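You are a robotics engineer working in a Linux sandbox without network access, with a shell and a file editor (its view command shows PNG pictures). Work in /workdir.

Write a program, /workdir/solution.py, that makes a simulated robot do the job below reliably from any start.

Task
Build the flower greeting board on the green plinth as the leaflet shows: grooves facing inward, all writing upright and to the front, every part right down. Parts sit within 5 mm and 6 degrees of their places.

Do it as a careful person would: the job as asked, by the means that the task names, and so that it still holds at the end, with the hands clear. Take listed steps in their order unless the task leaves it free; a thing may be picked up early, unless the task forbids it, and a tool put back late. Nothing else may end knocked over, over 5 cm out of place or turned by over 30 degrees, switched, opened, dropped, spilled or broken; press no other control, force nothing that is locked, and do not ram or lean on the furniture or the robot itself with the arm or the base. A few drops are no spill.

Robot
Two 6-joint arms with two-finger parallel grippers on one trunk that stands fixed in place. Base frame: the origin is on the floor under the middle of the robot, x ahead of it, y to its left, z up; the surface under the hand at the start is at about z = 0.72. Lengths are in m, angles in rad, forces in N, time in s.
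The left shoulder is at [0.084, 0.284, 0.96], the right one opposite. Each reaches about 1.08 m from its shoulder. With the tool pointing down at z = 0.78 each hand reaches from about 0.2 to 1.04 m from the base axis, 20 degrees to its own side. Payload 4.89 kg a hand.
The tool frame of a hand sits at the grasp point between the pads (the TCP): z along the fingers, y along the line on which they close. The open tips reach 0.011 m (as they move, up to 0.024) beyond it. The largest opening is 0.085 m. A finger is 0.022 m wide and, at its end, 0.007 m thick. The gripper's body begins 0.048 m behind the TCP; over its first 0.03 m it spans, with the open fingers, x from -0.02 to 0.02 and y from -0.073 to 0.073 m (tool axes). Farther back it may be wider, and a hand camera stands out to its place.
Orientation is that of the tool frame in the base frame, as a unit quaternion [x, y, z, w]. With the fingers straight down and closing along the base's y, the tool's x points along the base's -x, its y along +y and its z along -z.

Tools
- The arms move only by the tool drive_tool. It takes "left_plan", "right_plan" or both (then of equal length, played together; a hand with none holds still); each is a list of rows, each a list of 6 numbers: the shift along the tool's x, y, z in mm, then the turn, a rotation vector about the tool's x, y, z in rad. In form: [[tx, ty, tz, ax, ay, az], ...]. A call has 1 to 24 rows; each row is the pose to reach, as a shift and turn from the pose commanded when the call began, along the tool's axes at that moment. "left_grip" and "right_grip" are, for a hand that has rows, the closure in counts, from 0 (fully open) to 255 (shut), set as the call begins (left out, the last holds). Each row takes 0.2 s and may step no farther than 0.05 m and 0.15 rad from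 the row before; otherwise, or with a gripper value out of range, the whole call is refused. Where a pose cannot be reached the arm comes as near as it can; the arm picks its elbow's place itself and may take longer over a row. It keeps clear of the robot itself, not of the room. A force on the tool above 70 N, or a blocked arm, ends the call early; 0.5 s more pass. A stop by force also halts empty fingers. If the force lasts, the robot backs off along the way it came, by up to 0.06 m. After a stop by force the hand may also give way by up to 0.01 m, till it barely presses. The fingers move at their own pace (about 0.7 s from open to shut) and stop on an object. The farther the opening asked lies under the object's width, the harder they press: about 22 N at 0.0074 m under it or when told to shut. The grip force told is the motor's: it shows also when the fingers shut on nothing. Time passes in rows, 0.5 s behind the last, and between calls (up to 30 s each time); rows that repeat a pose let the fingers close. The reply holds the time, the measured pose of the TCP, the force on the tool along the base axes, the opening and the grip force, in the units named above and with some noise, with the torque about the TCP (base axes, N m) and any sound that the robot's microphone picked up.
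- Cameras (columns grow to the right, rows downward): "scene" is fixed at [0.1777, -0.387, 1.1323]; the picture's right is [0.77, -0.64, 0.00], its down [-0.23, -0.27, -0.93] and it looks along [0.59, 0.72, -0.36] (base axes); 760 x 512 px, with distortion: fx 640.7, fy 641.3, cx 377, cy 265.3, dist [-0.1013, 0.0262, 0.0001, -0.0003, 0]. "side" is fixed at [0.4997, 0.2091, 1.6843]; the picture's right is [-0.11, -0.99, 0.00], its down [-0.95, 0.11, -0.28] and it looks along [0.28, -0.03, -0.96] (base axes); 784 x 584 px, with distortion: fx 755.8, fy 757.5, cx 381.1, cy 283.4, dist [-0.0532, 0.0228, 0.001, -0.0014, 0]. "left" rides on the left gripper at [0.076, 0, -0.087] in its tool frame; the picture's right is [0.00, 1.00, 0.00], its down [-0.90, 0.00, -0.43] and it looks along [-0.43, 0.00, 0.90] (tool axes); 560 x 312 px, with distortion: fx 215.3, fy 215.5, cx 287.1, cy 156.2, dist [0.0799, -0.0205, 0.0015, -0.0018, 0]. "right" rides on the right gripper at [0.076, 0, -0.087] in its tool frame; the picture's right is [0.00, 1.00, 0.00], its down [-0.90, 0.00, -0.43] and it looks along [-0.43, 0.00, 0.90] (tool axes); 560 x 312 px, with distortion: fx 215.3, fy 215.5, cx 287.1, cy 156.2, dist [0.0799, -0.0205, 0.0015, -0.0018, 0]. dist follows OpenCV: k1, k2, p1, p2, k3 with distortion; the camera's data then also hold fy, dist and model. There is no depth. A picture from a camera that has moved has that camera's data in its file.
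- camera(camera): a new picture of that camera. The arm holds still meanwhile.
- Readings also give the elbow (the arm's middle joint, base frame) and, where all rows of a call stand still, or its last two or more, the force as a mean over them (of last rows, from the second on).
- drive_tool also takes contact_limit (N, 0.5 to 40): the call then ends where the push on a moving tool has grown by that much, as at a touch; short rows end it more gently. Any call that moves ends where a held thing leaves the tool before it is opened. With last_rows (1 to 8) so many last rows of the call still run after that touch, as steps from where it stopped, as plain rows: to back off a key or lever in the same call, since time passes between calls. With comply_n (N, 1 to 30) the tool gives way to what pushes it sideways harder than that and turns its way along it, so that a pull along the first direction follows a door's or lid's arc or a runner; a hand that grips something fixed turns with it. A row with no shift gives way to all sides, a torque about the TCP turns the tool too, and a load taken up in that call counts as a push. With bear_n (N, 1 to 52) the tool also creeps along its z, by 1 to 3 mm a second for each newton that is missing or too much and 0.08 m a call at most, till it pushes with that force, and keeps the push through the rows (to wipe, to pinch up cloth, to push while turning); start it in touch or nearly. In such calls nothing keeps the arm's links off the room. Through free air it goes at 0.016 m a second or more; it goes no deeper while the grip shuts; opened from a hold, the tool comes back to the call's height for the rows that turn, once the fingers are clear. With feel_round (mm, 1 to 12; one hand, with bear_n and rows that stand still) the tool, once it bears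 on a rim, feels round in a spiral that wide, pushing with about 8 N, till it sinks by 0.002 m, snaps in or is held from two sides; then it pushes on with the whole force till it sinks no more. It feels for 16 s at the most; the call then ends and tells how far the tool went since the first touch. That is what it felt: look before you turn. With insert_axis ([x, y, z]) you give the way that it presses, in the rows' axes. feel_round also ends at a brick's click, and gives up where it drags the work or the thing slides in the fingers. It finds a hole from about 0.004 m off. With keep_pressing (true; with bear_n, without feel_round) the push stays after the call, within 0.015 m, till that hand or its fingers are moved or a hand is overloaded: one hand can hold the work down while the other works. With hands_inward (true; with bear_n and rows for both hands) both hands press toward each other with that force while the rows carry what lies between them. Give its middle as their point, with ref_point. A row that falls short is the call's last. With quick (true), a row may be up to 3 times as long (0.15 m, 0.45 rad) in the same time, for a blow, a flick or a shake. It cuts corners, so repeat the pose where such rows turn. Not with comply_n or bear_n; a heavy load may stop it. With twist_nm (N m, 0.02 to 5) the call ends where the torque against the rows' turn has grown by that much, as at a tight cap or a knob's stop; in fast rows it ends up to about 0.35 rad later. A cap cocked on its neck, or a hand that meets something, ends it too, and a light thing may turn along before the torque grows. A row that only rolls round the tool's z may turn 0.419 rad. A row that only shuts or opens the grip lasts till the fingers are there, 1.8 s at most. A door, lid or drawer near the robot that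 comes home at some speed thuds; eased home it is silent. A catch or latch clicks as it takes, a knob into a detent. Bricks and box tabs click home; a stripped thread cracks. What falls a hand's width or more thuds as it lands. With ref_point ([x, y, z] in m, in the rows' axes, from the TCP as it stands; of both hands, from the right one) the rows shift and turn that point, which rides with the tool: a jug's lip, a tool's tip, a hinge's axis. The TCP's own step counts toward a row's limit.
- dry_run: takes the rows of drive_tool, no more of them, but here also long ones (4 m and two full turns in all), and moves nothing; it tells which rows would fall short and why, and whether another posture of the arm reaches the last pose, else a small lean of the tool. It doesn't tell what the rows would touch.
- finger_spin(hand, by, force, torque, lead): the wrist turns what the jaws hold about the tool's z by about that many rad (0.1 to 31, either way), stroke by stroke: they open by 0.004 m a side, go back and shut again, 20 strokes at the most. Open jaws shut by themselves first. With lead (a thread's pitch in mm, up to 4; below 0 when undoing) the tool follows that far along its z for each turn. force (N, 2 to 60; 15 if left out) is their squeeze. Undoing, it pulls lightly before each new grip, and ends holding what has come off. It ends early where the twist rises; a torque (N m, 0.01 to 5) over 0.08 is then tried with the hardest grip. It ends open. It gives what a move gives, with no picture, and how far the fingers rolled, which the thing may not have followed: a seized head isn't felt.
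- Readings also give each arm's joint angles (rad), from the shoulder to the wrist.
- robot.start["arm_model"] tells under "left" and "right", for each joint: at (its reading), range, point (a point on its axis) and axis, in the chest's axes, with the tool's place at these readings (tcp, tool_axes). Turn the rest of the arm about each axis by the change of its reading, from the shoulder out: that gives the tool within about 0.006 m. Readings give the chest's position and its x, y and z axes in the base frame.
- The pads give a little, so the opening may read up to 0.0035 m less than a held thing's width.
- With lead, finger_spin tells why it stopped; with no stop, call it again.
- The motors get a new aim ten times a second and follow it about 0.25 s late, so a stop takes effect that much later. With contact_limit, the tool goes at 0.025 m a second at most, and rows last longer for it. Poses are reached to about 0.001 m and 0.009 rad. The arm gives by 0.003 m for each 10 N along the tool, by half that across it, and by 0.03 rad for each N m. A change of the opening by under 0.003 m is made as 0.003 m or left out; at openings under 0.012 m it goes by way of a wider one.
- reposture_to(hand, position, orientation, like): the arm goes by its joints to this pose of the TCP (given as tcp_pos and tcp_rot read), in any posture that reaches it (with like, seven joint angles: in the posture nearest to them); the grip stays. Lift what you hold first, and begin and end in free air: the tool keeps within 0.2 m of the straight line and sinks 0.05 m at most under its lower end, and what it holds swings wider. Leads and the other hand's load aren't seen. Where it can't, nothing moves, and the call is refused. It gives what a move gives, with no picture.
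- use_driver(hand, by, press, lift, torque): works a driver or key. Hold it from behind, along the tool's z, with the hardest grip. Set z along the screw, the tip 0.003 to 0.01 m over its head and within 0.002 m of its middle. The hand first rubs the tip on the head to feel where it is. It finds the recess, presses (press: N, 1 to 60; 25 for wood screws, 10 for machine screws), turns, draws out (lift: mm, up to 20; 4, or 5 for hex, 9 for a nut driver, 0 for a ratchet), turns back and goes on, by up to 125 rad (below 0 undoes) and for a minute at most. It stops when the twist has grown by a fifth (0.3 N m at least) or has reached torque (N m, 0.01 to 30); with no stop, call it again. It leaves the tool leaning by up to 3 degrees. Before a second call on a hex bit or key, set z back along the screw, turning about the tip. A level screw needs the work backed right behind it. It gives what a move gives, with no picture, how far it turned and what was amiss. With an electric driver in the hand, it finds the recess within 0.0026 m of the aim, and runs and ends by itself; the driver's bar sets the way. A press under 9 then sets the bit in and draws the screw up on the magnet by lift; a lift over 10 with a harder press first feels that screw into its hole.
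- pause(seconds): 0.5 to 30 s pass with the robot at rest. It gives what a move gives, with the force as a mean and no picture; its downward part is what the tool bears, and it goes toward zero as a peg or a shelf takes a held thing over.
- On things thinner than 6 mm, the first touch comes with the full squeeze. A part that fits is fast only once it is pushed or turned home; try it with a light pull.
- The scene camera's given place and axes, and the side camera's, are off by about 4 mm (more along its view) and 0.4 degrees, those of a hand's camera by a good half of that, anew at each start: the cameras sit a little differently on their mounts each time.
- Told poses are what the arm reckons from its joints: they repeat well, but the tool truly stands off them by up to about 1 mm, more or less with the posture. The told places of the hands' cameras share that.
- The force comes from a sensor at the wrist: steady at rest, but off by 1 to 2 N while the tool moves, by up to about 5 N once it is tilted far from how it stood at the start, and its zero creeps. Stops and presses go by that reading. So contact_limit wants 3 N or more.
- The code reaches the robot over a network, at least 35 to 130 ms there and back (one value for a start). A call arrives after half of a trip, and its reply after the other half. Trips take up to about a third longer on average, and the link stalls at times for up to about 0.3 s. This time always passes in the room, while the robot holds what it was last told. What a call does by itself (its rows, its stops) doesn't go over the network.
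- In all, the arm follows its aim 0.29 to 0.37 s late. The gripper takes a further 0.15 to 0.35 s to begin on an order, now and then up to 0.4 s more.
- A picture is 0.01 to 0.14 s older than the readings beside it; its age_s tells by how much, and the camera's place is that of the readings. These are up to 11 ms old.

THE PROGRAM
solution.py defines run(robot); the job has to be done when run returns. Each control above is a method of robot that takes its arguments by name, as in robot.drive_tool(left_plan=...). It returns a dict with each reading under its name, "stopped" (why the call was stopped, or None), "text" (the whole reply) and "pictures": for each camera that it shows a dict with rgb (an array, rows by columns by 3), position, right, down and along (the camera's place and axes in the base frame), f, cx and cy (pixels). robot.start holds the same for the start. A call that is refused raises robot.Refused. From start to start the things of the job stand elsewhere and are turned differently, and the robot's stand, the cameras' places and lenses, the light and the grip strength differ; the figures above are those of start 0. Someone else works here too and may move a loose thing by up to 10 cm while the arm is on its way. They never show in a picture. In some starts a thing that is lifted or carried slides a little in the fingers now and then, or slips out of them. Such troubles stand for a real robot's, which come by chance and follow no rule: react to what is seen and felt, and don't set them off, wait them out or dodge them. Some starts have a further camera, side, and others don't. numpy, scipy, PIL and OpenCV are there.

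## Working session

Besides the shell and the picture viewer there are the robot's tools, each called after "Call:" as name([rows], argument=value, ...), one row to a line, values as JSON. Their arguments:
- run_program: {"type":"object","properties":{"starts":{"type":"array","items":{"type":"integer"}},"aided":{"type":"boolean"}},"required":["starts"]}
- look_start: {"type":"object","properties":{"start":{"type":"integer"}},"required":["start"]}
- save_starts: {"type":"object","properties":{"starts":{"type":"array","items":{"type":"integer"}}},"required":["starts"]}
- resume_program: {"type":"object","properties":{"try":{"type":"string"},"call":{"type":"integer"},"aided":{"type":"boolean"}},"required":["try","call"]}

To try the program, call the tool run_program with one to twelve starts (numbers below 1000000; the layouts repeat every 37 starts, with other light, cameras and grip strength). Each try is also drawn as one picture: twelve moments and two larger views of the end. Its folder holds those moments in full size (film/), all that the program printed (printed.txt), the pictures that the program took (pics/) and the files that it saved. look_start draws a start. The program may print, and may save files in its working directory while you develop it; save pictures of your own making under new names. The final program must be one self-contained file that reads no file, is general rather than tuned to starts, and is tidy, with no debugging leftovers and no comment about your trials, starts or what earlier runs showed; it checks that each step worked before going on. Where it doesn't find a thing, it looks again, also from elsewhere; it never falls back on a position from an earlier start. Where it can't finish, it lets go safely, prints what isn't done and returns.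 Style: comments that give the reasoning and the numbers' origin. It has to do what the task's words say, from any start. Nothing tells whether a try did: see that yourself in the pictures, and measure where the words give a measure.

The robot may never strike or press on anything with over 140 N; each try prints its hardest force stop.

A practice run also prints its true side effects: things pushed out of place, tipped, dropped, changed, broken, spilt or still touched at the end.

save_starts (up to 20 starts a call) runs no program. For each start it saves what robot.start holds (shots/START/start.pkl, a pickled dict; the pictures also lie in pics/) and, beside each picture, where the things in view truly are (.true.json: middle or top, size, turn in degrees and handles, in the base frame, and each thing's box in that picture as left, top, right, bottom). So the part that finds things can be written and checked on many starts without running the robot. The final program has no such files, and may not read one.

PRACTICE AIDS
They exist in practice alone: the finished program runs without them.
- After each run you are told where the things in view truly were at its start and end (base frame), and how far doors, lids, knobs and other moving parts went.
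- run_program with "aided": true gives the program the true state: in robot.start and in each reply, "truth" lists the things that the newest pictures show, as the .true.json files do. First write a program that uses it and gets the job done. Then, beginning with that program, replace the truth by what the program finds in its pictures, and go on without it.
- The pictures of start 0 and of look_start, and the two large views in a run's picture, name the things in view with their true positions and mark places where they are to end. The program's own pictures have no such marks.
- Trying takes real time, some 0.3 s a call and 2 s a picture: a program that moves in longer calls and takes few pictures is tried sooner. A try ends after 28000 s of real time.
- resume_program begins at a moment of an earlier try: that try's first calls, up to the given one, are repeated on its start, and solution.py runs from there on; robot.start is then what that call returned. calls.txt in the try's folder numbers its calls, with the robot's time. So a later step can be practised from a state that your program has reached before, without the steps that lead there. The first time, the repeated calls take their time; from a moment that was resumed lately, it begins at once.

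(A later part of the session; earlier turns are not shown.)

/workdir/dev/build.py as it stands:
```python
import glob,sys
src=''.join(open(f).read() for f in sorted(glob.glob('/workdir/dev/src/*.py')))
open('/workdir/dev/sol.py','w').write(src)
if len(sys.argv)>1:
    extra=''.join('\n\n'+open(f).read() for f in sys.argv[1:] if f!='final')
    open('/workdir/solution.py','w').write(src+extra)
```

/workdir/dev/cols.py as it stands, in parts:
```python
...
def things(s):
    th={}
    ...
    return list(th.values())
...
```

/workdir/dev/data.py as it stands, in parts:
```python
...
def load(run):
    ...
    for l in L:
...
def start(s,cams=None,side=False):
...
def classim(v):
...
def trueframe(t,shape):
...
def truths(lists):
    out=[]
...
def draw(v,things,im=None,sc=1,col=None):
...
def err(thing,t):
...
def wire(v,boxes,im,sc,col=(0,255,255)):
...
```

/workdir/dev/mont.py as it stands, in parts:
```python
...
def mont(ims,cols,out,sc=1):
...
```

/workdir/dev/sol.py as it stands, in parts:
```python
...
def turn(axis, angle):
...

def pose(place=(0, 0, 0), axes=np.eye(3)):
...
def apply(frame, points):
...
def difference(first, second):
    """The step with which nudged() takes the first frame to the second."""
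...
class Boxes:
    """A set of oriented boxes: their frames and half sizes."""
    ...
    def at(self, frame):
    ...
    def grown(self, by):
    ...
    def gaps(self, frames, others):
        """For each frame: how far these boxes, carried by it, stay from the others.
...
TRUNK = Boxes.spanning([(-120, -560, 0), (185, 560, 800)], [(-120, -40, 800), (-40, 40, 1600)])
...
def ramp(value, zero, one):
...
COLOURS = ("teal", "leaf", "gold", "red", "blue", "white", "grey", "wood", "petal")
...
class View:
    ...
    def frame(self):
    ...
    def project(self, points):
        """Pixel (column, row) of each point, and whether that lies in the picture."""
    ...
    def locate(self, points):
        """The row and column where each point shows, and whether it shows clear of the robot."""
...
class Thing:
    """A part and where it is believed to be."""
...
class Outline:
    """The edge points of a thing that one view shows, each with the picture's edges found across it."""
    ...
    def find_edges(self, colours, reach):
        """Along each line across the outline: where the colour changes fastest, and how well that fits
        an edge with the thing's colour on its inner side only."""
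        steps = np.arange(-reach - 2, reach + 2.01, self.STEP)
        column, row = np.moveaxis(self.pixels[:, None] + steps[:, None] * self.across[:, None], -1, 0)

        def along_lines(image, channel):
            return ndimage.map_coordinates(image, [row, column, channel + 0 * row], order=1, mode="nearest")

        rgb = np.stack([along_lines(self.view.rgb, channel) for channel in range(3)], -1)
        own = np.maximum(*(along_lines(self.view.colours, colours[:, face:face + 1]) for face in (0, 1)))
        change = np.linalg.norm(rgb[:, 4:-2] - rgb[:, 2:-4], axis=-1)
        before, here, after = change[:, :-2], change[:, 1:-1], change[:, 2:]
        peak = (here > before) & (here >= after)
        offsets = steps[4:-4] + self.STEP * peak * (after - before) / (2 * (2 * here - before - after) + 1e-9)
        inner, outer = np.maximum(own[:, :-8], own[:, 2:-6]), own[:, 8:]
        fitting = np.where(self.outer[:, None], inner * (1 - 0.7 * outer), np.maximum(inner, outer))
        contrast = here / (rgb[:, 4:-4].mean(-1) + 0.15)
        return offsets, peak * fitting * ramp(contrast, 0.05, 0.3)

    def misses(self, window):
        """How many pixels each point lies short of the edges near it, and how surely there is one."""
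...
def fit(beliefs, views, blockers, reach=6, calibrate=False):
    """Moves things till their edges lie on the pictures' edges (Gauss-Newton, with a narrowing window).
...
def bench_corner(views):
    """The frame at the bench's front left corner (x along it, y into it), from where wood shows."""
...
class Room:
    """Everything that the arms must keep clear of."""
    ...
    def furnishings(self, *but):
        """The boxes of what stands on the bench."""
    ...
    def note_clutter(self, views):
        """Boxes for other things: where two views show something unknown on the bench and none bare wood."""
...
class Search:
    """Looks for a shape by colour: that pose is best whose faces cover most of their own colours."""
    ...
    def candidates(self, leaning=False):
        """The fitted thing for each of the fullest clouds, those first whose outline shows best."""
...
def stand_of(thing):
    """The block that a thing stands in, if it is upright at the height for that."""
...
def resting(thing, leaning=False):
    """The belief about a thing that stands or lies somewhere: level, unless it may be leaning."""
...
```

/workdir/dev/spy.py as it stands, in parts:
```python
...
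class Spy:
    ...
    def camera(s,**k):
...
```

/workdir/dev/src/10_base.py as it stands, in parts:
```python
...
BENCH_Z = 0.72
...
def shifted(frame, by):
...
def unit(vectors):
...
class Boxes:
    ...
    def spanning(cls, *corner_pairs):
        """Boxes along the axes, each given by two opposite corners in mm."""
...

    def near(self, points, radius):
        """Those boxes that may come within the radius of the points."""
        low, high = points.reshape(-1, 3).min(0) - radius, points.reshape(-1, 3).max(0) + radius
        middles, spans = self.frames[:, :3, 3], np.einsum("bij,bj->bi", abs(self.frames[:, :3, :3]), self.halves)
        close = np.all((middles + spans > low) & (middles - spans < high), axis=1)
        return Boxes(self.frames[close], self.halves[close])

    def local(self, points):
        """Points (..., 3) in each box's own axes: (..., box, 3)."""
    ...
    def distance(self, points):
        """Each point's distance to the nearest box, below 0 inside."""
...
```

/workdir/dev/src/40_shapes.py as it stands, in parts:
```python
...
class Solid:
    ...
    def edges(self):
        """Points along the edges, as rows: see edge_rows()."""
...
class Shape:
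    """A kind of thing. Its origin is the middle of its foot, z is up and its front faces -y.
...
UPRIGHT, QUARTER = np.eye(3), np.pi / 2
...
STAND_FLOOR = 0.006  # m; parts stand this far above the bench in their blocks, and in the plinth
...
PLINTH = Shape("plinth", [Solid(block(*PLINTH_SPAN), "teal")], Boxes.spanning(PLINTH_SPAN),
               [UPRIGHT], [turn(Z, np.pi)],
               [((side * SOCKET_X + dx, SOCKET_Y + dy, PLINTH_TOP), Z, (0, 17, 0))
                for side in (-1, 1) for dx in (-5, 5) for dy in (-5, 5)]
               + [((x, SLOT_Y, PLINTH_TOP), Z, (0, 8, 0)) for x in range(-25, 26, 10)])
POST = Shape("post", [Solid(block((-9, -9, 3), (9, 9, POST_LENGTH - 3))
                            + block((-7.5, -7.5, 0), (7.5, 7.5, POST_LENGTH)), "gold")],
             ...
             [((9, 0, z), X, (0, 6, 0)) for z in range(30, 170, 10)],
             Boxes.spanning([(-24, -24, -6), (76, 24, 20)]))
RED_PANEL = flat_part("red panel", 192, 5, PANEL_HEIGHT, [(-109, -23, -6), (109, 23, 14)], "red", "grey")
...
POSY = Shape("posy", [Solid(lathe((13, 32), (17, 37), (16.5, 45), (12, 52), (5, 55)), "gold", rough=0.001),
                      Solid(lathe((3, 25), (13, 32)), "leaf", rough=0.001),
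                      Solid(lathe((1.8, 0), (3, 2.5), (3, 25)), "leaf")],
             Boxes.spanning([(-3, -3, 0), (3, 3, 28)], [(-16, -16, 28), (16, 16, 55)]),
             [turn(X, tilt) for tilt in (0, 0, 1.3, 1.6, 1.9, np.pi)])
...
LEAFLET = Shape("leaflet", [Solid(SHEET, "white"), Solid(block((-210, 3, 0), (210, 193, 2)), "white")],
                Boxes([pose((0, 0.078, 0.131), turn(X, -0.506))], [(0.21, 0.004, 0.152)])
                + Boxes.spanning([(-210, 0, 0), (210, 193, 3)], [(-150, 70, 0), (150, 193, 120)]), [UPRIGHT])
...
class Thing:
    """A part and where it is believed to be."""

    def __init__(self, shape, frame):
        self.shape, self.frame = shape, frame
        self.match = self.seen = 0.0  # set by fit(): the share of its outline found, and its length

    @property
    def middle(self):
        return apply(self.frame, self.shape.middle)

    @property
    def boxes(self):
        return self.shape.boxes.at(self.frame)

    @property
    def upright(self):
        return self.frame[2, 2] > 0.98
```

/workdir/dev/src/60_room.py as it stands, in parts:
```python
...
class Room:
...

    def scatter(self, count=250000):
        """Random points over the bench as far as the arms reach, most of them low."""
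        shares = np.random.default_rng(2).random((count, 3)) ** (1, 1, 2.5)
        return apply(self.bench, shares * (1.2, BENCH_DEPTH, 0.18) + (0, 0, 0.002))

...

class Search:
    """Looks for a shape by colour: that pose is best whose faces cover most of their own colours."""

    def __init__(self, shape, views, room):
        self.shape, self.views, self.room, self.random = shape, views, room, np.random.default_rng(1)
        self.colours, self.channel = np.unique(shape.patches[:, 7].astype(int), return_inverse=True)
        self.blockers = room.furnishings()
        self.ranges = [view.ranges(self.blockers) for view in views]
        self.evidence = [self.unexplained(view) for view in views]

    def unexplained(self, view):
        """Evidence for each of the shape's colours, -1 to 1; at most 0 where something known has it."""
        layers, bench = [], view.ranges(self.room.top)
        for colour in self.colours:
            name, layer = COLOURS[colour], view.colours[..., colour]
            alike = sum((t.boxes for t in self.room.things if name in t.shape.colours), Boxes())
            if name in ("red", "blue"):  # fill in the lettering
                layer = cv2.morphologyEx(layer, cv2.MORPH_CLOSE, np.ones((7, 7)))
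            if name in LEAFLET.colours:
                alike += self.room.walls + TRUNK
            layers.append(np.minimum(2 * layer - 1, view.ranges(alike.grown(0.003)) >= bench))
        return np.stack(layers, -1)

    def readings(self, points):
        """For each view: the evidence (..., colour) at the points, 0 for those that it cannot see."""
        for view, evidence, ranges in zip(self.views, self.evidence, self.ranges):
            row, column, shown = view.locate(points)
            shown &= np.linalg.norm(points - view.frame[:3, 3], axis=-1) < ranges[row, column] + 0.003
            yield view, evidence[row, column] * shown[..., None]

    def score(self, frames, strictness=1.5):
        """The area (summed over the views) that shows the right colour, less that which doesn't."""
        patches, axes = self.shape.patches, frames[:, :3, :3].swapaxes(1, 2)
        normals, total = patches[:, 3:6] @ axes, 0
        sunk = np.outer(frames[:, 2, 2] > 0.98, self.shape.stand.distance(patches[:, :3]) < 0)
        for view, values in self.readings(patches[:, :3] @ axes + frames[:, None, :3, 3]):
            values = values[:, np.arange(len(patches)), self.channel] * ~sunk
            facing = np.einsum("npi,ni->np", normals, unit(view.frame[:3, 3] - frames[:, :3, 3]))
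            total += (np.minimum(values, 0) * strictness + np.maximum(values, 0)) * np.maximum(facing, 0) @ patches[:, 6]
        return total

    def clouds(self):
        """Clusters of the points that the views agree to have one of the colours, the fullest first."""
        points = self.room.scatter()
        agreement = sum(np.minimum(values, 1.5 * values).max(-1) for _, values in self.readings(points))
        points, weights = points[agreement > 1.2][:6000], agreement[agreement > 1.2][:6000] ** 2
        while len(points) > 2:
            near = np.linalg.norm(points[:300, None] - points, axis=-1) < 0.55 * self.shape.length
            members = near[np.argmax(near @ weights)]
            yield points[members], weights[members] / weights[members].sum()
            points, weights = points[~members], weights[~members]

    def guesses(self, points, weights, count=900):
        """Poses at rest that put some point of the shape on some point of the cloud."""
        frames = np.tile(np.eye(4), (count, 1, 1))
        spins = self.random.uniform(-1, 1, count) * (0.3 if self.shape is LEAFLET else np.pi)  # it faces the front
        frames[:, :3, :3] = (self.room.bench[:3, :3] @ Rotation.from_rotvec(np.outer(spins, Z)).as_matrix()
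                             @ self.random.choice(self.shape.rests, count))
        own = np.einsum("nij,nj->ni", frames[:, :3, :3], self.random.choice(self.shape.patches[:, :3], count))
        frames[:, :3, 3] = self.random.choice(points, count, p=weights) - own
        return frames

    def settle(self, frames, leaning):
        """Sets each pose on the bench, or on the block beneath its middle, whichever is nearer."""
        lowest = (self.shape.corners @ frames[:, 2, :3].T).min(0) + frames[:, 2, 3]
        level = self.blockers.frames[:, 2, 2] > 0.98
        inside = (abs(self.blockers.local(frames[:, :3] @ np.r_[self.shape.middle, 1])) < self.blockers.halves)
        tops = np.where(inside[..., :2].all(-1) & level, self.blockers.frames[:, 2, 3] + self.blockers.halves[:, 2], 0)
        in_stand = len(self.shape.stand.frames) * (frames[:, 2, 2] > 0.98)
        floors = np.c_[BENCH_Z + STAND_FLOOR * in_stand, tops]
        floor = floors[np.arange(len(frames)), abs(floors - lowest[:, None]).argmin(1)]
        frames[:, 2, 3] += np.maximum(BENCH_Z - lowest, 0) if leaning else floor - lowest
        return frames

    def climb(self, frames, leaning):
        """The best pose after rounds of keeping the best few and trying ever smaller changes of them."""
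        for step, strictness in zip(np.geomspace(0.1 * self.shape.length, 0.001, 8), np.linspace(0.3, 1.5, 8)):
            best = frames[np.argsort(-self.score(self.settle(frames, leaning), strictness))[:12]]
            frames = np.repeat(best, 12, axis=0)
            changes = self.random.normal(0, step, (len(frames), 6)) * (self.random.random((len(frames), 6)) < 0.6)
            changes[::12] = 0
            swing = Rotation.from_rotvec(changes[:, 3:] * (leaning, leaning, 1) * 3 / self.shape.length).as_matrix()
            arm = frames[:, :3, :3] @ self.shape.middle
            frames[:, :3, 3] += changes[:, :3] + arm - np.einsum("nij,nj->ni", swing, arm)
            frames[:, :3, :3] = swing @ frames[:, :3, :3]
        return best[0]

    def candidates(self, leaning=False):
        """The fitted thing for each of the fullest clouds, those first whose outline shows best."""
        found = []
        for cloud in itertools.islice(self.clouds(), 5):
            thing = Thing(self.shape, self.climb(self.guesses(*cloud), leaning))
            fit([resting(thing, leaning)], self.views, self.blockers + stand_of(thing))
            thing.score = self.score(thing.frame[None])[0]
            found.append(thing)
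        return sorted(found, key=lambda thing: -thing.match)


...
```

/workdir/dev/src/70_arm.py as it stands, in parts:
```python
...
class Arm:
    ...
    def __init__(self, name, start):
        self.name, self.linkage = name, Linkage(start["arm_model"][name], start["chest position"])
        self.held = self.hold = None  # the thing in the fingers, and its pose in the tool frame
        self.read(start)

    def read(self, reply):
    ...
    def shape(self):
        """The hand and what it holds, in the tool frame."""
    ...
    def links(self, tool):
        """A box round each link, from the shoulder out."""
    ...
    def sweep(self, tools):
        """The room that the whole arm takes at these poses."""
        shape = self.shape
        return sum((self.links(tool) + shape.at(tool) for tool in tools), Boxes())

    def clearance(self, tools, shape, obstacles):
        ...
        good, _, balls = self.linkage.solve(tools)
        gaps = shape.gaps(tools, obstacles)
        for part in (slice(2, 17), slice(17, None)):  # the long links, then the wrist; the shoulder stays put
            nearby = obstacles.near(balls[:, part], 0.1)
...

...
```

```bash
cd /workdir && python - <<'EOF'
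import re
p='dev/src/70_arm.py'; s=open(p).read()
s=s.replace('''        shape = self.shape
        return sum((self.links(tool) + shape.at(tool) for tool in tools), Boxes())
''','''        shape = self.shape  # the controller wants some 0.02 m more round the links than they measure
        return sum((self.links(tool).grown(0.02) + shape.at(tool) for tool in tools), self.column.grown(0.02))
''')
s=s.replace('''        self.held = self.hold = None  # the thing''','''        self.column = Boxes([pose(self.linkage.base - 0.04 * Z)], [(0.075, 0.075, 0.125)])
        self.held = self.hold = None  # the thing''')
s=s.replace("gaps = shape.gaps(tools, obstacles)\n","gaps = shape.gaps(tools, obstacles + self.column)\n")
open(p,'w').write(s)
EOF
cat > dev/t_search.py <<'EOF'
from data import *
import time
np.set_printoptions(suppress=True,linewidth=170)
def survey(run):
    s=int(run.split('start')[1].split('_')[0]); L,cams=load(run); L=[l for l in L if l['tag']=='bench']
    st,first=start(s%37) if s<37 else (None,[])
    return L,first
if __name__=='__main__':
  for run in sys.argv[1:]:
    L,first=survey(run); views=[l['view'] for l in L]
    T=truths([l['truth'] for l in L]); red=[t for sh,t in T if sh is S.RED_PANEL][0]
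    B=S.pose([*red['centre'][:2],0.72],S.turn(S.Z,np.radians(red['yaw'])))@S.pose((-.145,-.068,0))
    room=S.Room(S.bench_corner(first+views)); print(run,'bench',(S.difference(B,room.bench)[[0,1,5]]*1000).round())
    for sh in (S.LEAFLET,S.LEAFLET,S.PLINTH,S.POST,S.POST,S.RED_PANEL,S.BLUE_PANEL,S.CROWN,S.POSY,S.POSY,S.CARD):
        t0=time.time(); c=S.Search(sh,views,room).candidates()
        if not c: print(sh.name,'none'); continue
        best=c[0]; 
        if sh is S.PLINTH: S.fit([S.resting(best)],views,room.furnishings(),calibrate=True)
        room.things.append(best); room.stands+=S.stand_of(best)
        if sh is S.LEAFLET: e=S.difference(B,best.frame)[[0,1,5]].round(3)
        else: e=err(best,min([t for q,t in T if q is sh],key=lambda t:np.linalg.norm(best.middle-t['centre'])))
        print('  ',sh.name,e,'%.2f %d %.1f'%(best.match,best.seen,best.score*1e3),'|',' '.join('%.2f/%d/%.1f'%(t.match,t.seen,t.score*1e3) for t in c[1:]),'%.1fs'%(time.time()-t0))
    room.note_clutter(views); print(len(room.clutter.frames))
    mont([wire(v,room.clutter,draw(v,room.things,sc=1),1,(255,0,255)) for v in views],3,'/workdir/v.png')
EOF
python dev/build.py; cd dev; python t_search.py 008_start6 008_start16
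```

```text
008_start6 bench [12. -0.  0.]
   leaflet [ 0.963  0.34  -0.   ] 0.83 882 104.7 | 0.46/1135/92.7 0.45/1127/100.8 0.39/928/81.5 0.39/927/86.7 3.4s
   leaflet [ 0.24   0.328 -0.055] 0.81 1212 7.8 | 0.80/1212/6.3 0.41/765/44.7 0.24/616/87.0 0.22/624/78.0 3.4s
   plinth [ 1.4  0.  -0.6  0.   0. ] 0.69 1098 96.0 | 0.69/1099/90.7 0.69/1099/93.3 0.43/107/-7.2 0.22/5/0.3 3.0s
   post [  2.3  -2.1  -2.2 -27.5   0.2] 0.67 437 0.9 | 0.66/434/-0.2 0.24/201/-14.2 0.20/556/-16.6 0.00/0/3.0 2.9s
   post [ 2.3  2.1 -1.6  7.4  0.5] 0.60 434 -0.5 | 0.59/439/-0.5 0.21/544/-14.4 0.03/128/-8.8 0.00/0/3.0 2.9s
   red panel [ 1.  -1.1 -0.2  0.2  0.8] 0.91 256 7.8 | 0.91/256/7.9 0.19/232/-13.2 0.08/198/-2.0 0.01/34/0.6 3.4s
   blue panel [ 0.4 -0.2  0.1 -0.1  0.6] 0.93 305 2.2 | 0.93/305/2.3 0.10/28/-1.4 0.04/32/-2.5 0.01/32/0.0 3.1s
   crown [-9.2 10.3 -1.2  0.1  0.9] 0.69 1358 0.8 | 0.69/1365/1.6 0.26/28/-0.2 0.25/634/-29.9 0.20/102/-5.3 3.2s
   posy [  1.5  -1.4   1.  -37.1   0.8] 0.73 310 5.4 | 0.62/243/4.4 0.46/138/-3.6 0.39/209/-1.4 0.12/88/-1.8 2.6s
   posy [  0.9  -0.6  -0.1 -15.8   0.2] 0.62 243 4.5 | 0.48/169/-3.0 0.38/209/-1.5 0.37/135/-3.6 0.09/82/-1.4 2.8s
   name card [ 0.4 -1.8  1.1 -0.   0.3] 0.81 195 3.0 | 0.35/30/1.4 0.33/35/2.8 0.19/70/-0.4 0.18/121/-3.8 2.9s
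78
008_start16 bench [10. -0.  0.]
   leaflet [0.959 0.338 0.001] 0.85 877 211.7 | 0.79/991/151.8 0.36/1004/201.1 0.34/990/203.2 0.28/762/-89.1 3.2s
   leaflet [0.26  0.331 0.006] 0.79 991 152.7 | 0.79/991/152.0 0.79/991/152.0 0.24/620/-26.4 0.23/279/95.8 3.2s
   plinth [ 2.1  0.4 -3.1 -0.2  0.1] 0.69 1075 100.4 | 0.69/1076/100.4 0.69/1076/100.4 0.29/127/-19.4 0.13/5/-3.0 3.0s
   post [ 27.1 234.4 -86.9  -8.4  89.2] 0.71 51 1.8 | 0.69/498/4.8 0.69/499/5.3 0.66/498/5.1 0.14/395/-14.1 2.8s
   post [ -0.2  -1.1  -4.9 -24.2   0.1] 0.69 498 4.8 | 0.69/499/5.3 0.66/498/5.1 0.20/312/-10.3 0.14/395/-14.1 3.2s
   red panel [ -1.3 -16.1  -3.9   0.1   1.6] 0.69 380 13.0 | 0.08/310/-25.9 0.07/58/5.7 0.05/71/15.1 0.02/78/11.6 4.0s
   blue panel [-1.6  1.9 -2.9  0.1  0.4] 0.92 387 2.3 | 0.09/70/13.5 0.08/295/-19.4 0.07/108/7.1 0.06/104/8.6 3.6s
   crown [-1.9  1.1 -4.   0.   1.9] 0.76 1654 8.1 | 0.76/1654/-0.4 0.33/11/0.2 0.14/92/-2.0 0.12/499/-21.5 2.9s
   posy [ -1.5  -0.2  -3.3 -27.1   0.2] 0.67 300 4.8 | 0.65/237/4.6 0.30/100/-0.8 0.26/304/-4.1 0.14/301/-4.8 2.8s
   posy [ -1.8  -0.2  -3.7 -25.8   0.5] 0.66 236 4.5 | 0.30/283/-2.6 0.30/99/-0.9 0.14/298/-4.7 0.14/300/-4.8 3.3s
   name card [ -95.1 -448.3  -22.4    4.4   90.3] 0.46 63 2.4 | 0.42/85/3.0 0.41/63/3.0 0.33/64/0.5 0.16/99/0.9 3.4s
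106
```

View /workdir/v.png

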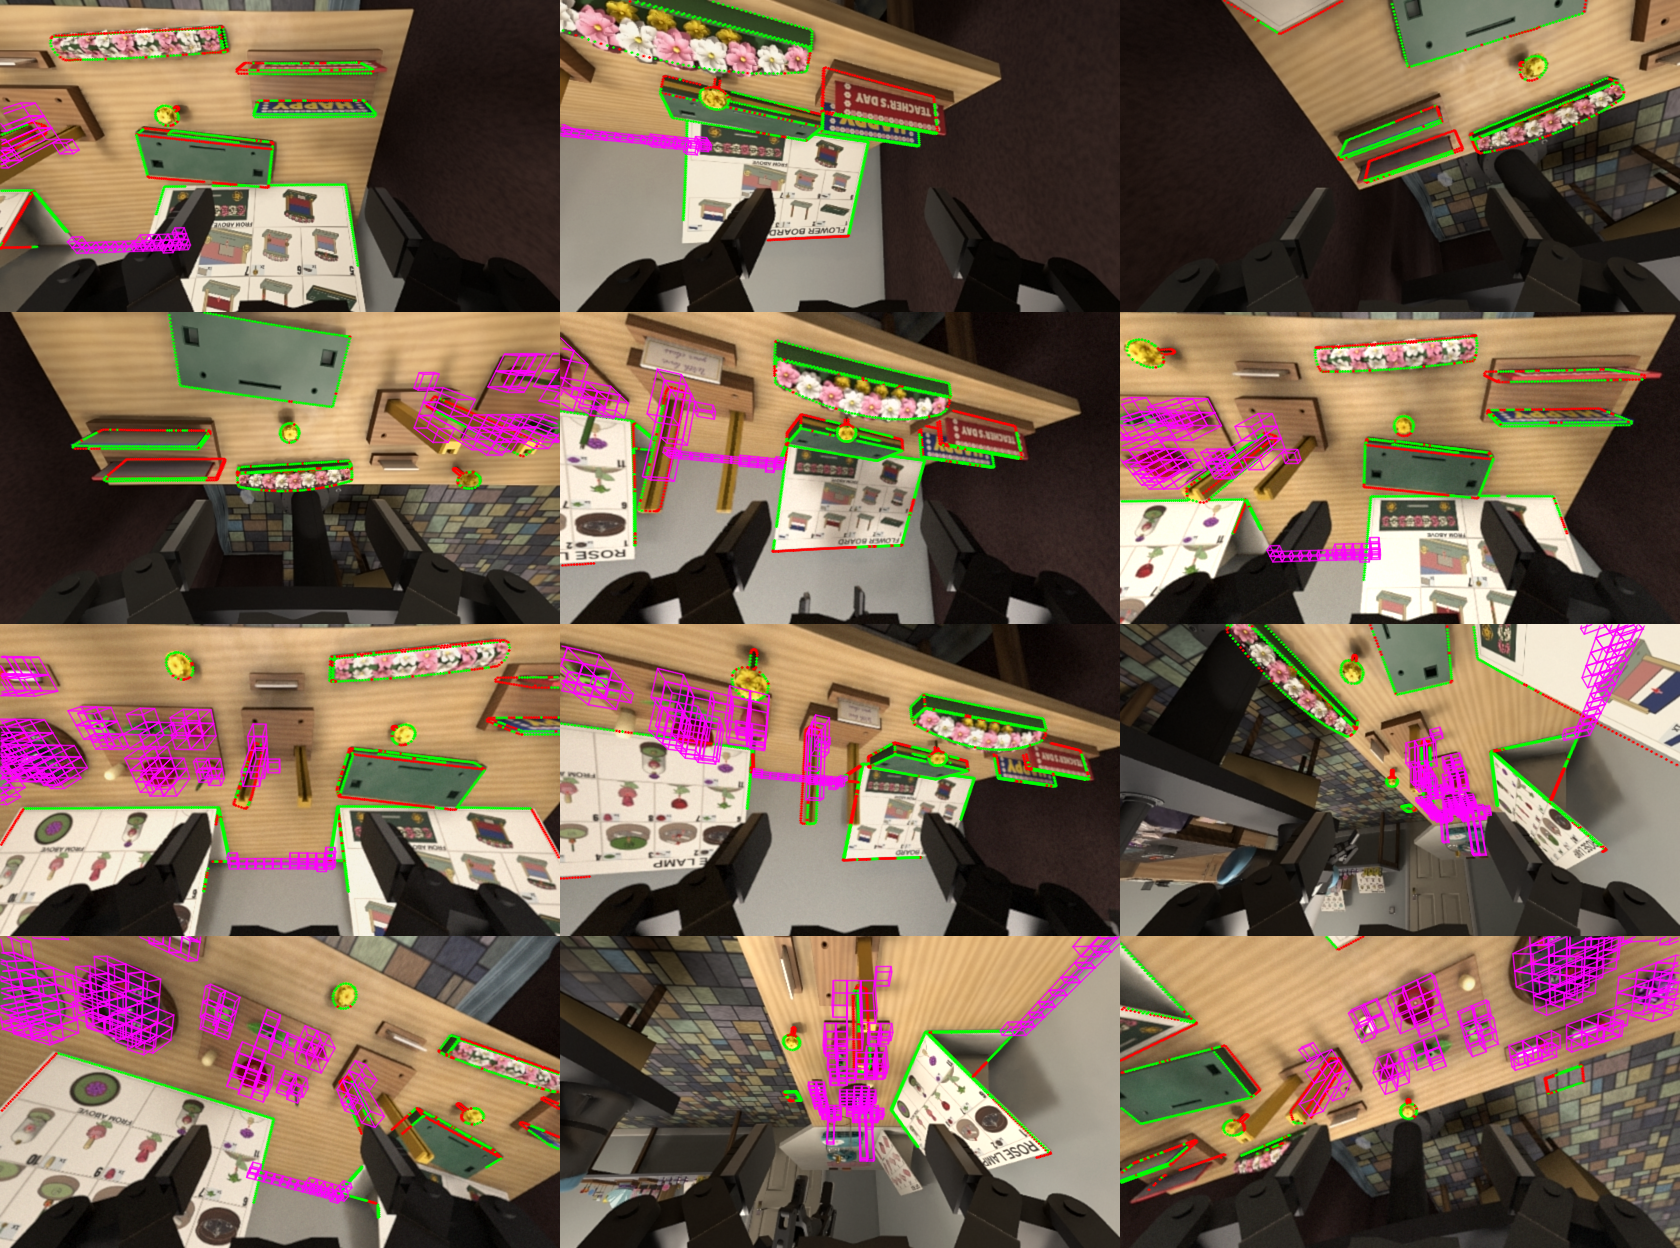

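```bash
cd /workdir && grep -n "column" dev/src/70_arm.py | head -5; cd dev && python - <<'EOF'
import json,glob,pickle,numpy as np
for s in range(37):
    z=set()
    for f in glob.glob(f'/workdir/shots/{s}/pics/*.true.json'):
        d=json.load(open(f)); d=d if isinstance(d,list) else d.get('things',d)
        for t in d:
            if 'plinth' in t['name']: z.add(round(t['centre'][2],4))
    st=pickle.load(open(f'/workdir/shots/{s}/start.pkl','rb'))
    print(s,z,st['chest position'][2],end=' | ')
EOF
```

```text
28:        self.column = Boxes([pose(self.linkage.base - 0.04 * Z)], [(0.075, 0.075, 0.125)])
57:        return sum((self.links(tool).grown(0.02) + shape.at(tool) for tool in tools), self.column.grown(0.02))
62:        gaps = shape.gaps(tools, obstacles + self.column)
0 {0.734} 0.9599 | 1 {0.734} 0.96 | 2 {0.734} 0.9601 | 3 {0.734} 0.9601 | 4 {0.734} 0.96 | 5 {0.734} 0.9601 | 6 {0.734} 0.96 | 7 {0.734} 0.9602 | 8 {0.734} 0.96 | 9 {0.734} 0.9601 | 10 {0.734} 0.9599 | 11 {0.734} 0.9599 | 12 {0.734} 0.9599 | 13 {0.734} 0.96 | 14 {0.734} 0.96 | 15 {0.734} 0.9602 | 16 {0.734} 0.9601 | 17 {0.734} 0.96 | 18 {0.734} 0.9601 | 19 {0.734} 0.9598 | 20 {0.734} 0.9601 | 21 {0.734} 0.96 | 22 {0.734} 0.9599 | 23 {0.734} 0.9601 | 24 {0.734} 0.9598 | 25 {0.734} 0.9598 | 26 {0.734} 0.9601 | 27 {0.734} 0.9599 | 28 {0.734} 0.96 | 29 {0.734} 0.9599 | 30 {0.734} 0.96 | 31 {0.734} 0.9599 | 32 {0.734} 0.9601 | 33 {0.734} 0.96 | 34 {0.734} 0.9601 | 35 {0.734} 0.96 | 36 {0.734} 0.9601 | 
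```

```bash
cd /workdir/dev && cat > t_z.py <<'EOF'
from t_search import *
for run in sys.argv[1:]:
    L,first=survey(run); views=[l['view'] for l in L]
    T=truths([l['truth'] for l in L]); t=[t for sh,t in T if sh is S.PLINTH][0]
    p=S.Thing(S.PLINTH,trueframe(t,S.PLINTH))
    for k in range(2):
        S.fit([S.resting(p)],views,S.Boxes(),calibrate=True)
        print(run,err(p,t),p.match.round(2),[(c.name,(c.error*1000).round(1)) for c in dict.fromkeys(v.camera for v in views)],(p.doubt*1000).round(2))
    for v in views[:9]:
        o=S.Outline(p,v,S.Boxes(),3); m,s=o.misses(1.0); top=o.points[:,2]>0.027; bot=o.points[:,2]<0.001
        f=lambda k:'%5.2f(%3d)'%((m*s)[k].sum()/(s[k].sum()+1e-9),s[k].sum())
        print('  ',v.camera.name[0],'top outer',f(top&o.outer),'top crease',f(top&~o.outer),'bottom',f(bot))
EOF
python t_z.py 008_start16 008_start6
```

```text
008_start16 [ 2.   0.4 -1.7 -0.2  0. ] 0.69 [('left', array([ 0.3, -0. , -2.2,  1.3,  0.2,  0.8])), ('right', array([ 0.8, -1.9, -3.2, -2.5,  0.3, -0.9]))] [0.38 0.39 0.45 0.87 0.96 1.87]
008_start16 [ 2.1  0.4 -2.6 -0.2  0.1] 0.69 [('left', array([ 0.4, -0.3, -1.8,  1.5,  0.1,  0.9])), ('right', array([ 0.8, -2.8, -2.8, -3.5,  0.2, -0.9]))] [0.35 0.36 0.36 0.86 0.96 1.62]
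   l top outer -0.20( 31) top crease  2.68(  1) bottom -0.66( 27)
   l top outer -0.56( 67) top crease -1.28( 14) bottom  0.68(  1)
   l top outer  0.11( 34) top crease  0.00(  0) bottom  0.00(  0)
   l top outer  0.32( 70) top crease  0.00(  0) bottom -0.66( 38)
   r top outer -0.64( 50) top crease -0.37( 38) bottom -0.53(  0)
   r top outer -0.20( 47) top crease  1.90(  1) bottom -1.37( 17)
   r top outer -0.08( 26) top crease  0.17( 23) bottom -0.86( 40)
   r top outer -0.55( 52) top crease -0.58( 45) bottom -0.44(  3)
   l top outer -0.35( 32) top crease  0.00(  0) bottom  0.00(  0)
008_start6 [ 1.4 -0.1 -0.2  0.   0. ] 0.69 [('left', array([-3.5,  0.4, -2.8,  5.8,  4.6,  2.7])), ('right', array([-0.7,  1. , -0.5, -0.1,  1. , -0. ]))] [0.38 0.38 0.48 0.94 0.92 2.29]
008_start6 [ 1.4 -0.1 -0.3  0.   0. ] 0.68 [('left', array([-3.9,  0.8, -2.4,  6.9,  5.6,  2.8])), ('right', array([-1. ,  1. , -0.4,  0.1,  1.6,  0.1]))] [0.35 0.35 0.38 0.91 0.91 1.91]
   l top outer -0.50( 58) top crease  0.44( 63) bottom -0.52( 32)
   l top outer -0.42( 56) top crease  0.00(  0) bottom  0.54( 25)
   l top outer  0.02( 43) top crease  0.00(  0) bottom -0.34( 19)
   l top outer  0.15(107) top crease  0.00(  0) bottom  0.00(  0)
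   r top outer  0.06( 86) top crease  0.09( 54) bottom -0.94(  0)
   l top outer -0.23( 71) top crease  1.14( 33) bottom -1.52( 16)
   l top outer -0.38( 55) top crease  1.18( 15) bottom -2.74(  0)
   r top outer  0.02( 69) top crease -0.02( 81) bottom -0.66(  2)
   r top outer -0.04( 78) top crease -0.35( 50) bottom -0.51(  2)
```

```bash
cd /workdir/dev && cat > t_gam.py <<'EOF'
from t_search import *
import re
src=open('sol.py').read()
for g in (1.0,1.6,2.2):
    s2=src.replace("change = np.linalg.norm(rgb[:, 4:-2] - rgb[:, 2:-4], axis=-1)",f"lin=rgb**{g}; change = np.linalg.norm(lin[:, 4:-2] - lin[:, 2:-4], axis=-1)").replace("contrast = here / (rgb[:, 4:-4].mean(-1) + 0.15)","contrast = np.linalg.norm(rgb[:, 5:-3] - rgb[:, 3:-5], axis=-1) / (rgb[:, 4:-4].mean(-1) + 0.15)")
    ns={}; exec(s2,ns); S.Outline.find_edges=ns['Outline'].find_edges
    for run in sys.argv[1:]:
        L,first=survey(run); views=[l['view'] for l in L]
        T=truths([l['truth'] for l in L]); t=[t for sh,t in T if sh is S.PLINTH][0]
        p=S.Thing(S.PLINTH,trueframe(t,S.PLINTH))
        S.fit([S.resting(p)],views,S.Boxes(),calibrate=True)
        a=[];
        for v in views[:9]:
            o=S.Outline(p,v,S.Boxes(),3); m,s=o.misses(1.0); top=(o.points[:,2]>0.027)&o.outer; a.append(((m*s)[top].sum(),s[top].sum()))
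        a=np.sum(a,0); print(g,run,err(p,t),p.match.round(2),(a[0]/a[1]).round(2))
EOF
python t_gam.py 008_start16 008_start6 008_start9 008_start22 008_start35
```

```text
1.0 008_start16 [ 2.   0.4 -1.7 -0.2  0. ] 0.69 -0.28
1.0 008_start6 [ 1.4 -0.1 -0.2  0.   0. ] 0.69 -0.11
1.0 008_start9 [ 1.8  0.7 -0.2  0.   0. ] 0.57 -0.01
1.0 008_start22 [ 1.5 -0.7 -2.  -0.2  0. ] 0.64 -0.24
1.0 008_start35 [-1.5 -2.8 -0.2 -0.   0. ] 0.63 0.02
1.6 008_start16 [ 1.9  0.3 -1.6 -0.2  0. ] 0.68 -0.29
1.6 008_start6 [ 1.4 -0.1 -0.2  0.   0. ] 0.69 -0.08
1.6 008_start9 [ 1.4  0.7 -0.2  0.   0. ] 0.56 -0.0
1.6 008_start22 [ 1.3 -0.8 -1.9 -0.2  0. ] 0.63 -0.25
1.6 008_start35 [-1.5 -2.9 -0.2 -0.   0. ] 0.62 0.02
2.2 008_start16 [-0.1  0.6 -0.9  0.   0. ] 0.66 -0.17
2.2 008_start6 [ 1.5 -0.2 -0.2 -0.   0. ] 0.69 -0.06
2.2 008_start9 [ 1.1  0.7 -0.1  0.   0. ] 0.55 0.01
2.2 008_start22 [ 1.1 -0.9 -1.8 -0.3  0. ] 0.61 -0.26
2.2 008_start35 [-1.5 -3.  -0.1  0.   0. ] 0.61 0.02
```

```bash
cd /workdir/dev && cat > t_r.py <<'EOF'
from t_search import *
ims=[]
for run in ('008_start16','008_start9'):
    L,first=survey(run); views=[l['view'] for l in L]
    T=truths([l['truth'] for l in L])
    for sh,mm in ((S.POST,1),(S.CARD,0.4),(S.PLINTH,1)):
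        t=[t for q,t in T if q is sh][0]; F=trueframe(t,sh); c=S.apply(F,sh.middle)
        row=[]
        for v in views:
            px,ok=v.project(c[None])
            if ok[0] and v.locate(c[None])[2][0] and len(row)<7:
                r=int(0.7*sh.length*v.focal[0]/np.linalg.norm(c-v.frame[:3,3]))
                a=cv2.getRectSubPix(bgr(v),(2*r,2*r),tuple(px[0])); b=cv2.getRectSubPix(classim(v),(2*r,2*r),tuple(px[0]))
                row.append(np.vstack([cv2.resize(a,(130,130),interpolation=cv2.INTER_CUBIC),cv2.resize(b,(130,130),interpolation=0)]))
        while len(row)<7: row.append(row[0]*0)
        if sh is not S.PLINTH: ims.append(np.hstack(row))
cv2.imwrite('/workdir/v.png',np.vstack(ims))
EOF
python t_r.py
```

```text
(no output)
```

View /workdir/v.png

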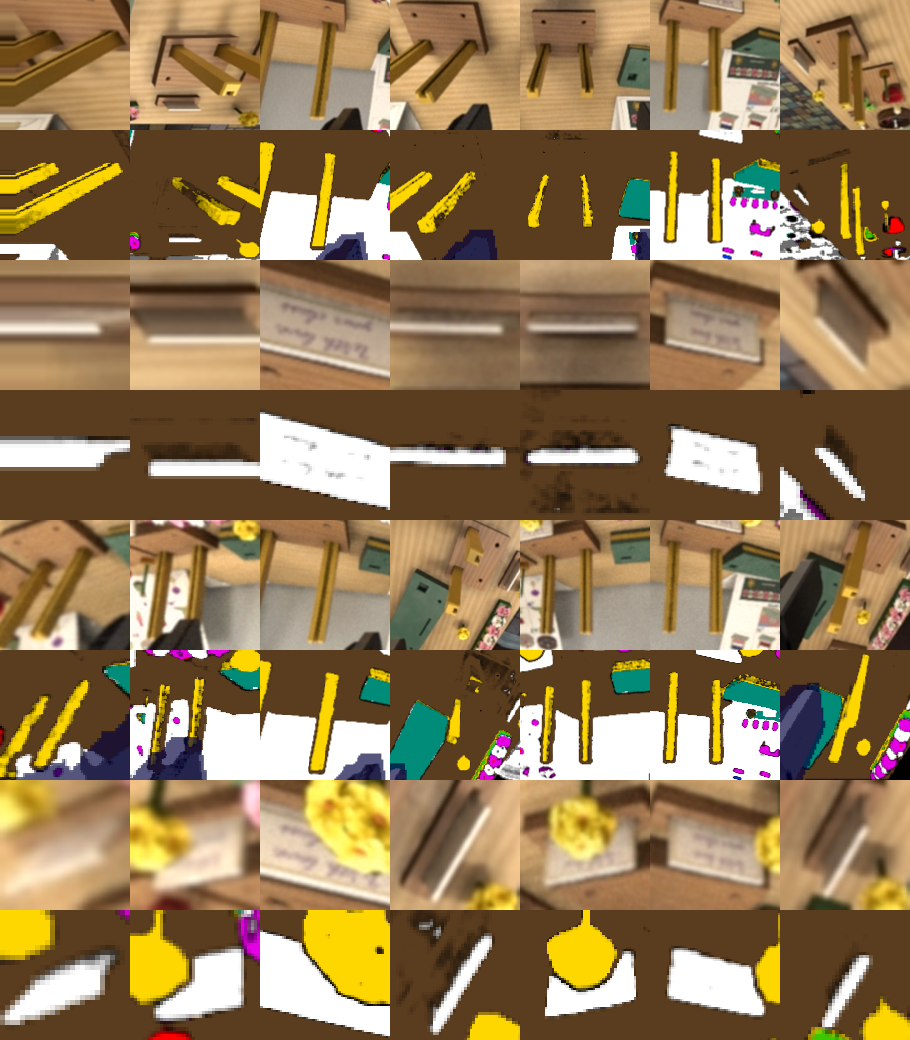

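```bash
cd /workdir && python - <<'EOF'
p='dev/src/60_room.py'; s=open(p).read()
a=s.index('class Search:'); 
s=s[:a]+'''class Search:
    """Looks for a shape by colour: that pose is best whose faces cover most of their own colours.

    `freedom` is 0 for a thing that stands upright, 1 for one at rest in any way, 2 for one that may lean.
    """

    def __init__(self, shape, views, room, freedom):
        self.shape, self.views, self.room, self.freedom = shape, views, room, freedom
        self.colours, self.channel = np.unique(shape.patches[:, 7].astype(int), return_inverse=True)
        self.blockers, self.random = room.furnishings(), np.random.default_rng(1)
        self.ranges = [view.ranges(self.blockers) for view in views]
        self.evidence = [self.unexplained(view) for view in views]

    def unexplained(self, view):
        """Evidence for each of the shape's colours, -1 to 1; at most 0 where something known has it."""
        layers, bench = [], view.ranges(self.room.top)
        for colour in self.colours:
            name, layer = COLOURS[colour], view.colours[..., colour]
            alike = sum((t.boxes for t in self.room.things if name in t.shape.colours), Boxes())
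            if name in ("red", "blue"):  # fill in the lettering
                layer = cv2.morphologyEx(layer, cv2.MORPH_CLOSE, np.ones((7, 7)))
            if name in LEAFLET.colours:
                alike += self.room.walls + TRUNK
            layers.append(np.minimum(2 * layer - 1, view.ranges(alike.grown(0.004)) >= bench))
        return np.stack(layers, -1)

    def readings(self, points, layers):
        """For each view: the evidence (..., colour) at the points, 0 for those that it cannot see."""
        for view, evidence, ranges in zip(self.views, layers, self.ranges):
            row, column, shown = view.locate(points)
            shown &= np.linalg.norm(points - view.frame[:3, 3], axis=-1) < ranges[row, column] + 0.003
            yield view, evidence[row, column] * shown[..., None]

    def score(self, frames, strictness=1.0):
        """The area (summed over the views) that shows the right colour, less that which doesn't."""
        patches, axes = self.shape.patches, frames[:, :3, :3].swapaxes(1, 2)
        normals, total = patches[:, 3:6] @ axes, 0
        sunk = np.outer(frames[:, 2, 2] > 0.98, patches[:, 2] < self.shape.stand.highest)
        for view, values in self.readings(patches[:, :3] @ axes + frames[:, None, :3, 3], self.evidence):
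            values = values[:, np.arange(len(patches)), self.channel] * ~sunk
            facing = np.einsum("npi,ni->np", normals, unit(view.frame[:3, 3] - frames[:, :3, 3]))
            # Seen at a grazing angle, a face mirrors the bench; so it is not held against the pose.
            against = np.minimum(values, 0) * strictness * ramp(facing, 0.2, 0.6)
            total += (against + np.maximum(values, 0)) * np.maximum(facing, 0) @ patches[:, 6]
        return total

    def clouds(self, points):
        """Clusters of the points that the views agree to have one of the colours, the surest first."""
        widened = [ndimage.maximum_filter(evidence, (4, 4, 1)) for evidence in self.evidence]
        agreement = sum(np.minimum(values, 1.5 * values).max(-1) for _, values in self.readings(points, widened))
        points, weights = points[agreement > 1.2][:6000], agreement[agreement > 1.2][:6000] ** 3
        while len(points) > 2:
            seeds = points[self.random.choice(len(points), 300, p=weights / weights.sum())]
            near = np.linalg.norm(seeds[:, None] - points, axis=-1) < 0.55 * self.shape.length
            members = near[np.argmax(near @ weights)]
            yield points[members], weights[members] / weights[members].sum()
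            points, weights = points[~members], weights[~members]

    def guesses(self, points, weights, count=900):
        """Poses at rest that put some point of the shape on some point of the cloud."""
        frames = np.tile(np.eye(4), (count, 1, 1))
        spins = self.random.uniform(-1, 1, count) * (0.3 if self.shape is LEAFLET else np.pi)  # it faces the front
        frames[:, :3, :3] = (self.room.bench[:3, :3] @ Rotation.from_rotvec(np.outer(spins, Z)).as_matrix()
                             @ self.random.choice(self.shape.rests if self.freedom else [UPRIGHT], count))
        own = np.einsum("nij,nj->ni", frames[:, :3, :3], self.random.choice(self.shape.patches[:, :3], count))
        frames[:, :3, 3] = self.random.choice(points, count, p=weights) - own
        return frames

    def settle(self, frames):
        """Sets each pose on the bench, or on the block beneath its middle, whichever is nearer."""
        lowest = (self.shape.corners @ frames[:, 2, :3].T).min(0) + frames[:, 2, 3]
        level = (self.blockers.frames[:, 2, 2] > 0.98) & (self.freedom > 0)
        inside = (abs(self.blockers.local(frames[:, :3] @ np.r_[self.shape.middle, 1])) < self.blockers.halves)
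        tops = np.where(inside[..., :2].all(-1) & level, self.blockers.frames[:, 2, 3] + self.blockers.halves[:, 2], 0)
        in_stand = len(self.shape.stand.frames) * (frames[:, 2, 2] > 0.98)
        floors = np.c_[BENCH_Z + STAND_FLOOR * in_stand, tops]
        floor = floors[np.arange(len(frames)), abs(floors - lowest[:, None]).argmin(1)]
        frames[:, 2, 3] += np.maximum(BENCH_Z - lowest, 0) if self.freedom == 2 else floor - lowest
        return frames

    def climb(self, frames):
        """The best pose after rounds of keeping the best few and trying ever smaller changes of them."""
        axes = np.array([self.freedom == 2, self.freedom == 2, 1])
        for step, strictness in zip(np.geomspace(0.1 * self.shape.length, 0.001, 9), np.linspace(0.3, 1.5, 9)):
            best = frames[np.argsort(-self.score(self.settle(frames), strictness))[:12]]
            frames = np.repeat(best, 12, axis=0)
            changes = self.random.normal(0, step, (len(frames), 6)) * (self.random.random((len(frames), 6)) < 0.6)
            changes[::12] = 0
            swing = Rotation.from_rotvec(changes[:, 3:] * axes * 3 / self.shape.length).as_matrix()
            arm = frames[:, :3, :3] @ self.shape.middle
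            frames[:, :3, 3] += changes[:, :3] + arm - np.einsum("nij,nj->ni", swing, arm)
            frames[:, :3, :3] = swing @ frames[:, :3, :3]
        return best[0]

    def fitted(self, frame):
        thing = Thing(self.shape, frame)
        fit([resting(thing, self.freedom == 2)], self.views, self.blockers + self.room.stand_of(thing))
        return thing

    def candidates(self, points, count=6):
        """The fitted thing for each of the surest clouds among the points, the best outline first."""
        found = [self.fitted(self.climb(self.guesses(*cloud))) for cloud in itertools.islice(self.clouds(points), count)]
        solid = sum((t.boxes for t in self.room.things if t.shape is not PLINTH), self.room.walls)
        found = [thing for thing in found if solid.distance(apply(thing.frame, self.shape.patches[:, :3])).min() > -0.012]
        # A short piece of outline matches by chance more easily than a long one.
        found.sort(key=lambda thing: -thing.match * thing.seen / (thing.seen + 6 * len(self.views)))
        if found and self.shape.length > 0.15:  # only its ends tell where a long thing is, so try it lengthways
            way = found[0].frame[:3, np.ptp(self.shape.corners, axis=0).argmax()] * (1, 1, 0)
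            slid = [self.fitted(shifted(found[0].frame, by * way)) for by in (-0.02, -0.01, 0.01, 0.02)]
            found[0] = max(found[:1] + slid, key=lambda thing: thing.match)
        return found


def resting(thing, leaning=False):
    """The belief about a thing that stands or lies somewhere: level, unless it may be leaning."""
    height, tilt = (0.01, 0.3) if leaning else (0.003, 0.03 if thing.upright or thing.shape is not POSY else 0.2)
    if thing.shape in (PLINTH, LEAFLET):
        height, tilt = 0.0003, 0.001
        thing.frame = pose((*thing.frame[:2, 3], BENCH_Z), turn(Z, np.arctan2(thing.frame[1, 0], thing.frame[0, 0])))
    return thing, pose(thing.middle), (0.01, 0.01, height, tilt, tilt, 0.15)
'''
s=s.replace('''    def scatter(self, count=250000):''','''    def stand_of(self, thing):
        """The block that a thing stands in, if it is upright at the height for that; blocks are square to the bench."""
        standing = thing.upright and thing.frame[2, 3] < BENCH_Z + 0.012
        return thing.shape.stand.at(pose(thing.frame[:3, 3], self.bench[:3, :3])) if standing else Boxes()

    def scatter(self, count=250000):''')
open(p,'w').write(s)
p='dev/src/40_shapes.py'; s=open(p).read()
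s=s.replace("Boxes.spanning([(-24, -24, -6), (76, 24, 20)])","Boxes.spanning([(-23, -76, -6), (23, 23, 20)])")
s=s.replace('''POST = Shape("post"''','''# The gold stripe along its foot passes for the lower edge, so the long lower edges are left out.
PLINTH.edges = PLINTH.edges[(PLINTH.edges[:, 2] > 0) | (PLINTH.edges[:, 3] == 0)]
POST = Shape("post"''',1)
open(p,'w').write(s)
p='dev/src/10_base.py'; s=open(p).read()
s=s.replace('''    def near(self, points, radius):''','''    @property
    def highest(self):
        return (self.frames[:, 2, 3] + np.sum(abs(self.frames[:, 2, :3]) * self.halves, axis=1)).max(initial=0)

    def near(self, points, radius):''')
open(p,'w').write(s)
p='dev/t_search.py'; s=open(p).read()
s=s.replace("S.Search(sh,views,room).candidates()","S.Search(sh,views,room,0).candidates(room.scatter())").replace("S.stand_of(best)","room.stand_of(best)").replace("'%.2f %d %.1f'%(best.match,best.seen,best.score*1e3)","'%.2f %d'%(best.match,best.seen)").replace("'%.2f/%d/%.1f'%(t.match,t.seen,t.score*1e3)","'%.2f/%d'%(t.match,t.seen)")
open(p,'w').write(s)
EOF
cat > dev/t_all.sh <<'EOF'
export OMP_NUM_THREADS=1 OPENBLAS_NUM_THREADS=1
echo $@ | tr ' ' '\n' | xargs -P2 -I{} sh -c 'python t_search.py {} > out_{}.tmp'; cat out_*.tmp > out.txt; rm out_*.tmp; grep bench out.txt | tr '\n' ' '; echo; python - <<'EOF2'
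import re,collections
D=collections.defaultdict(list)
for l in open('/workdir/dev/out.txt'):
    if 'bench' in l: s=l.split()[0]
    if 'none' in l: print(s,l.strip())
    m=re.match(r'\s+([a-z ]+) \[(.*)\] (\S+) (\d+) \| (.*)',l)
    if m:
        e=[float(x) for x in m[2].split()]
        bad=m[1]!='leaflet' and (max(map(abs,e[:3]))>7 or e[4]>5)
        D[m[1]].append(m[3][2:]+('!' if bad else ''))
        if bad or m[1]=='leaflet' and abs(e[1]-.33)>.03: print(s,l.strip()[:110])
for k,v in D.items(): print(k,' '.join(v))
EOF2
EOF
python dev/build.py; cd dev; time sh t_all.sh 008_start{6,9,23,32,35,22,16}
```

```text
008_start16 bench [10. -0.  0.] 008_start22 bench [11. -0. -9.] 008_start23 bench [ 5. -0.  0.] 008_start32 bench [12. -0.  0.] 008_start35 bench [12. -0.  0.] 008_start6 bench [12. -0.  0.] 008_start9 bench [ 12. -18.  17.] 
008_start16 leaflet [ 0.987 -0.19   0.002] 0.42 446 | 0.37/1017 0.37/1014 0.37/999 0.36/1000 0.21/542 4.7s
008_start16 name card [ 286.1 -163.7    0.9  -42.     0.9] 0.28 173 | 0.25/165 0.19/144 0.19/128 0.19/131 0.09/136 4.2s
008_start23 name card [ 142.6 -347.6   -2.5    7.1    1.5] 0.33 143 | 0.31/141 0.29/140 0.29/121 0.26/143 0.25/143 3.8s
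008_start9 blue panel [13.7 18.8  2.1 -0.1  6.1] 0.72 282 | 0.21/39 0.08/94 0.08/72 0.05/24 0.02/56 4.4s
leaflet 79 42 75 51 86 37 86 74 86 34 83 83 75 71
plinth 85 82 83 90 78 86 77
post 63 72 66 64 67 50 75 60 69 51 65 67 61 55
red panel 91 87 91 93 90 90 86
blue panel 93 91 93 92 83 92 72!
crown 76 67 82 85 76 80 76
posy 71 68 68 55 75 59 74 68 68 56 74 64 73 60
name card 28! 78 33! 79 57 82 83
real	2m57.472s
user	5m15.920s
sys	0m3.878s
```

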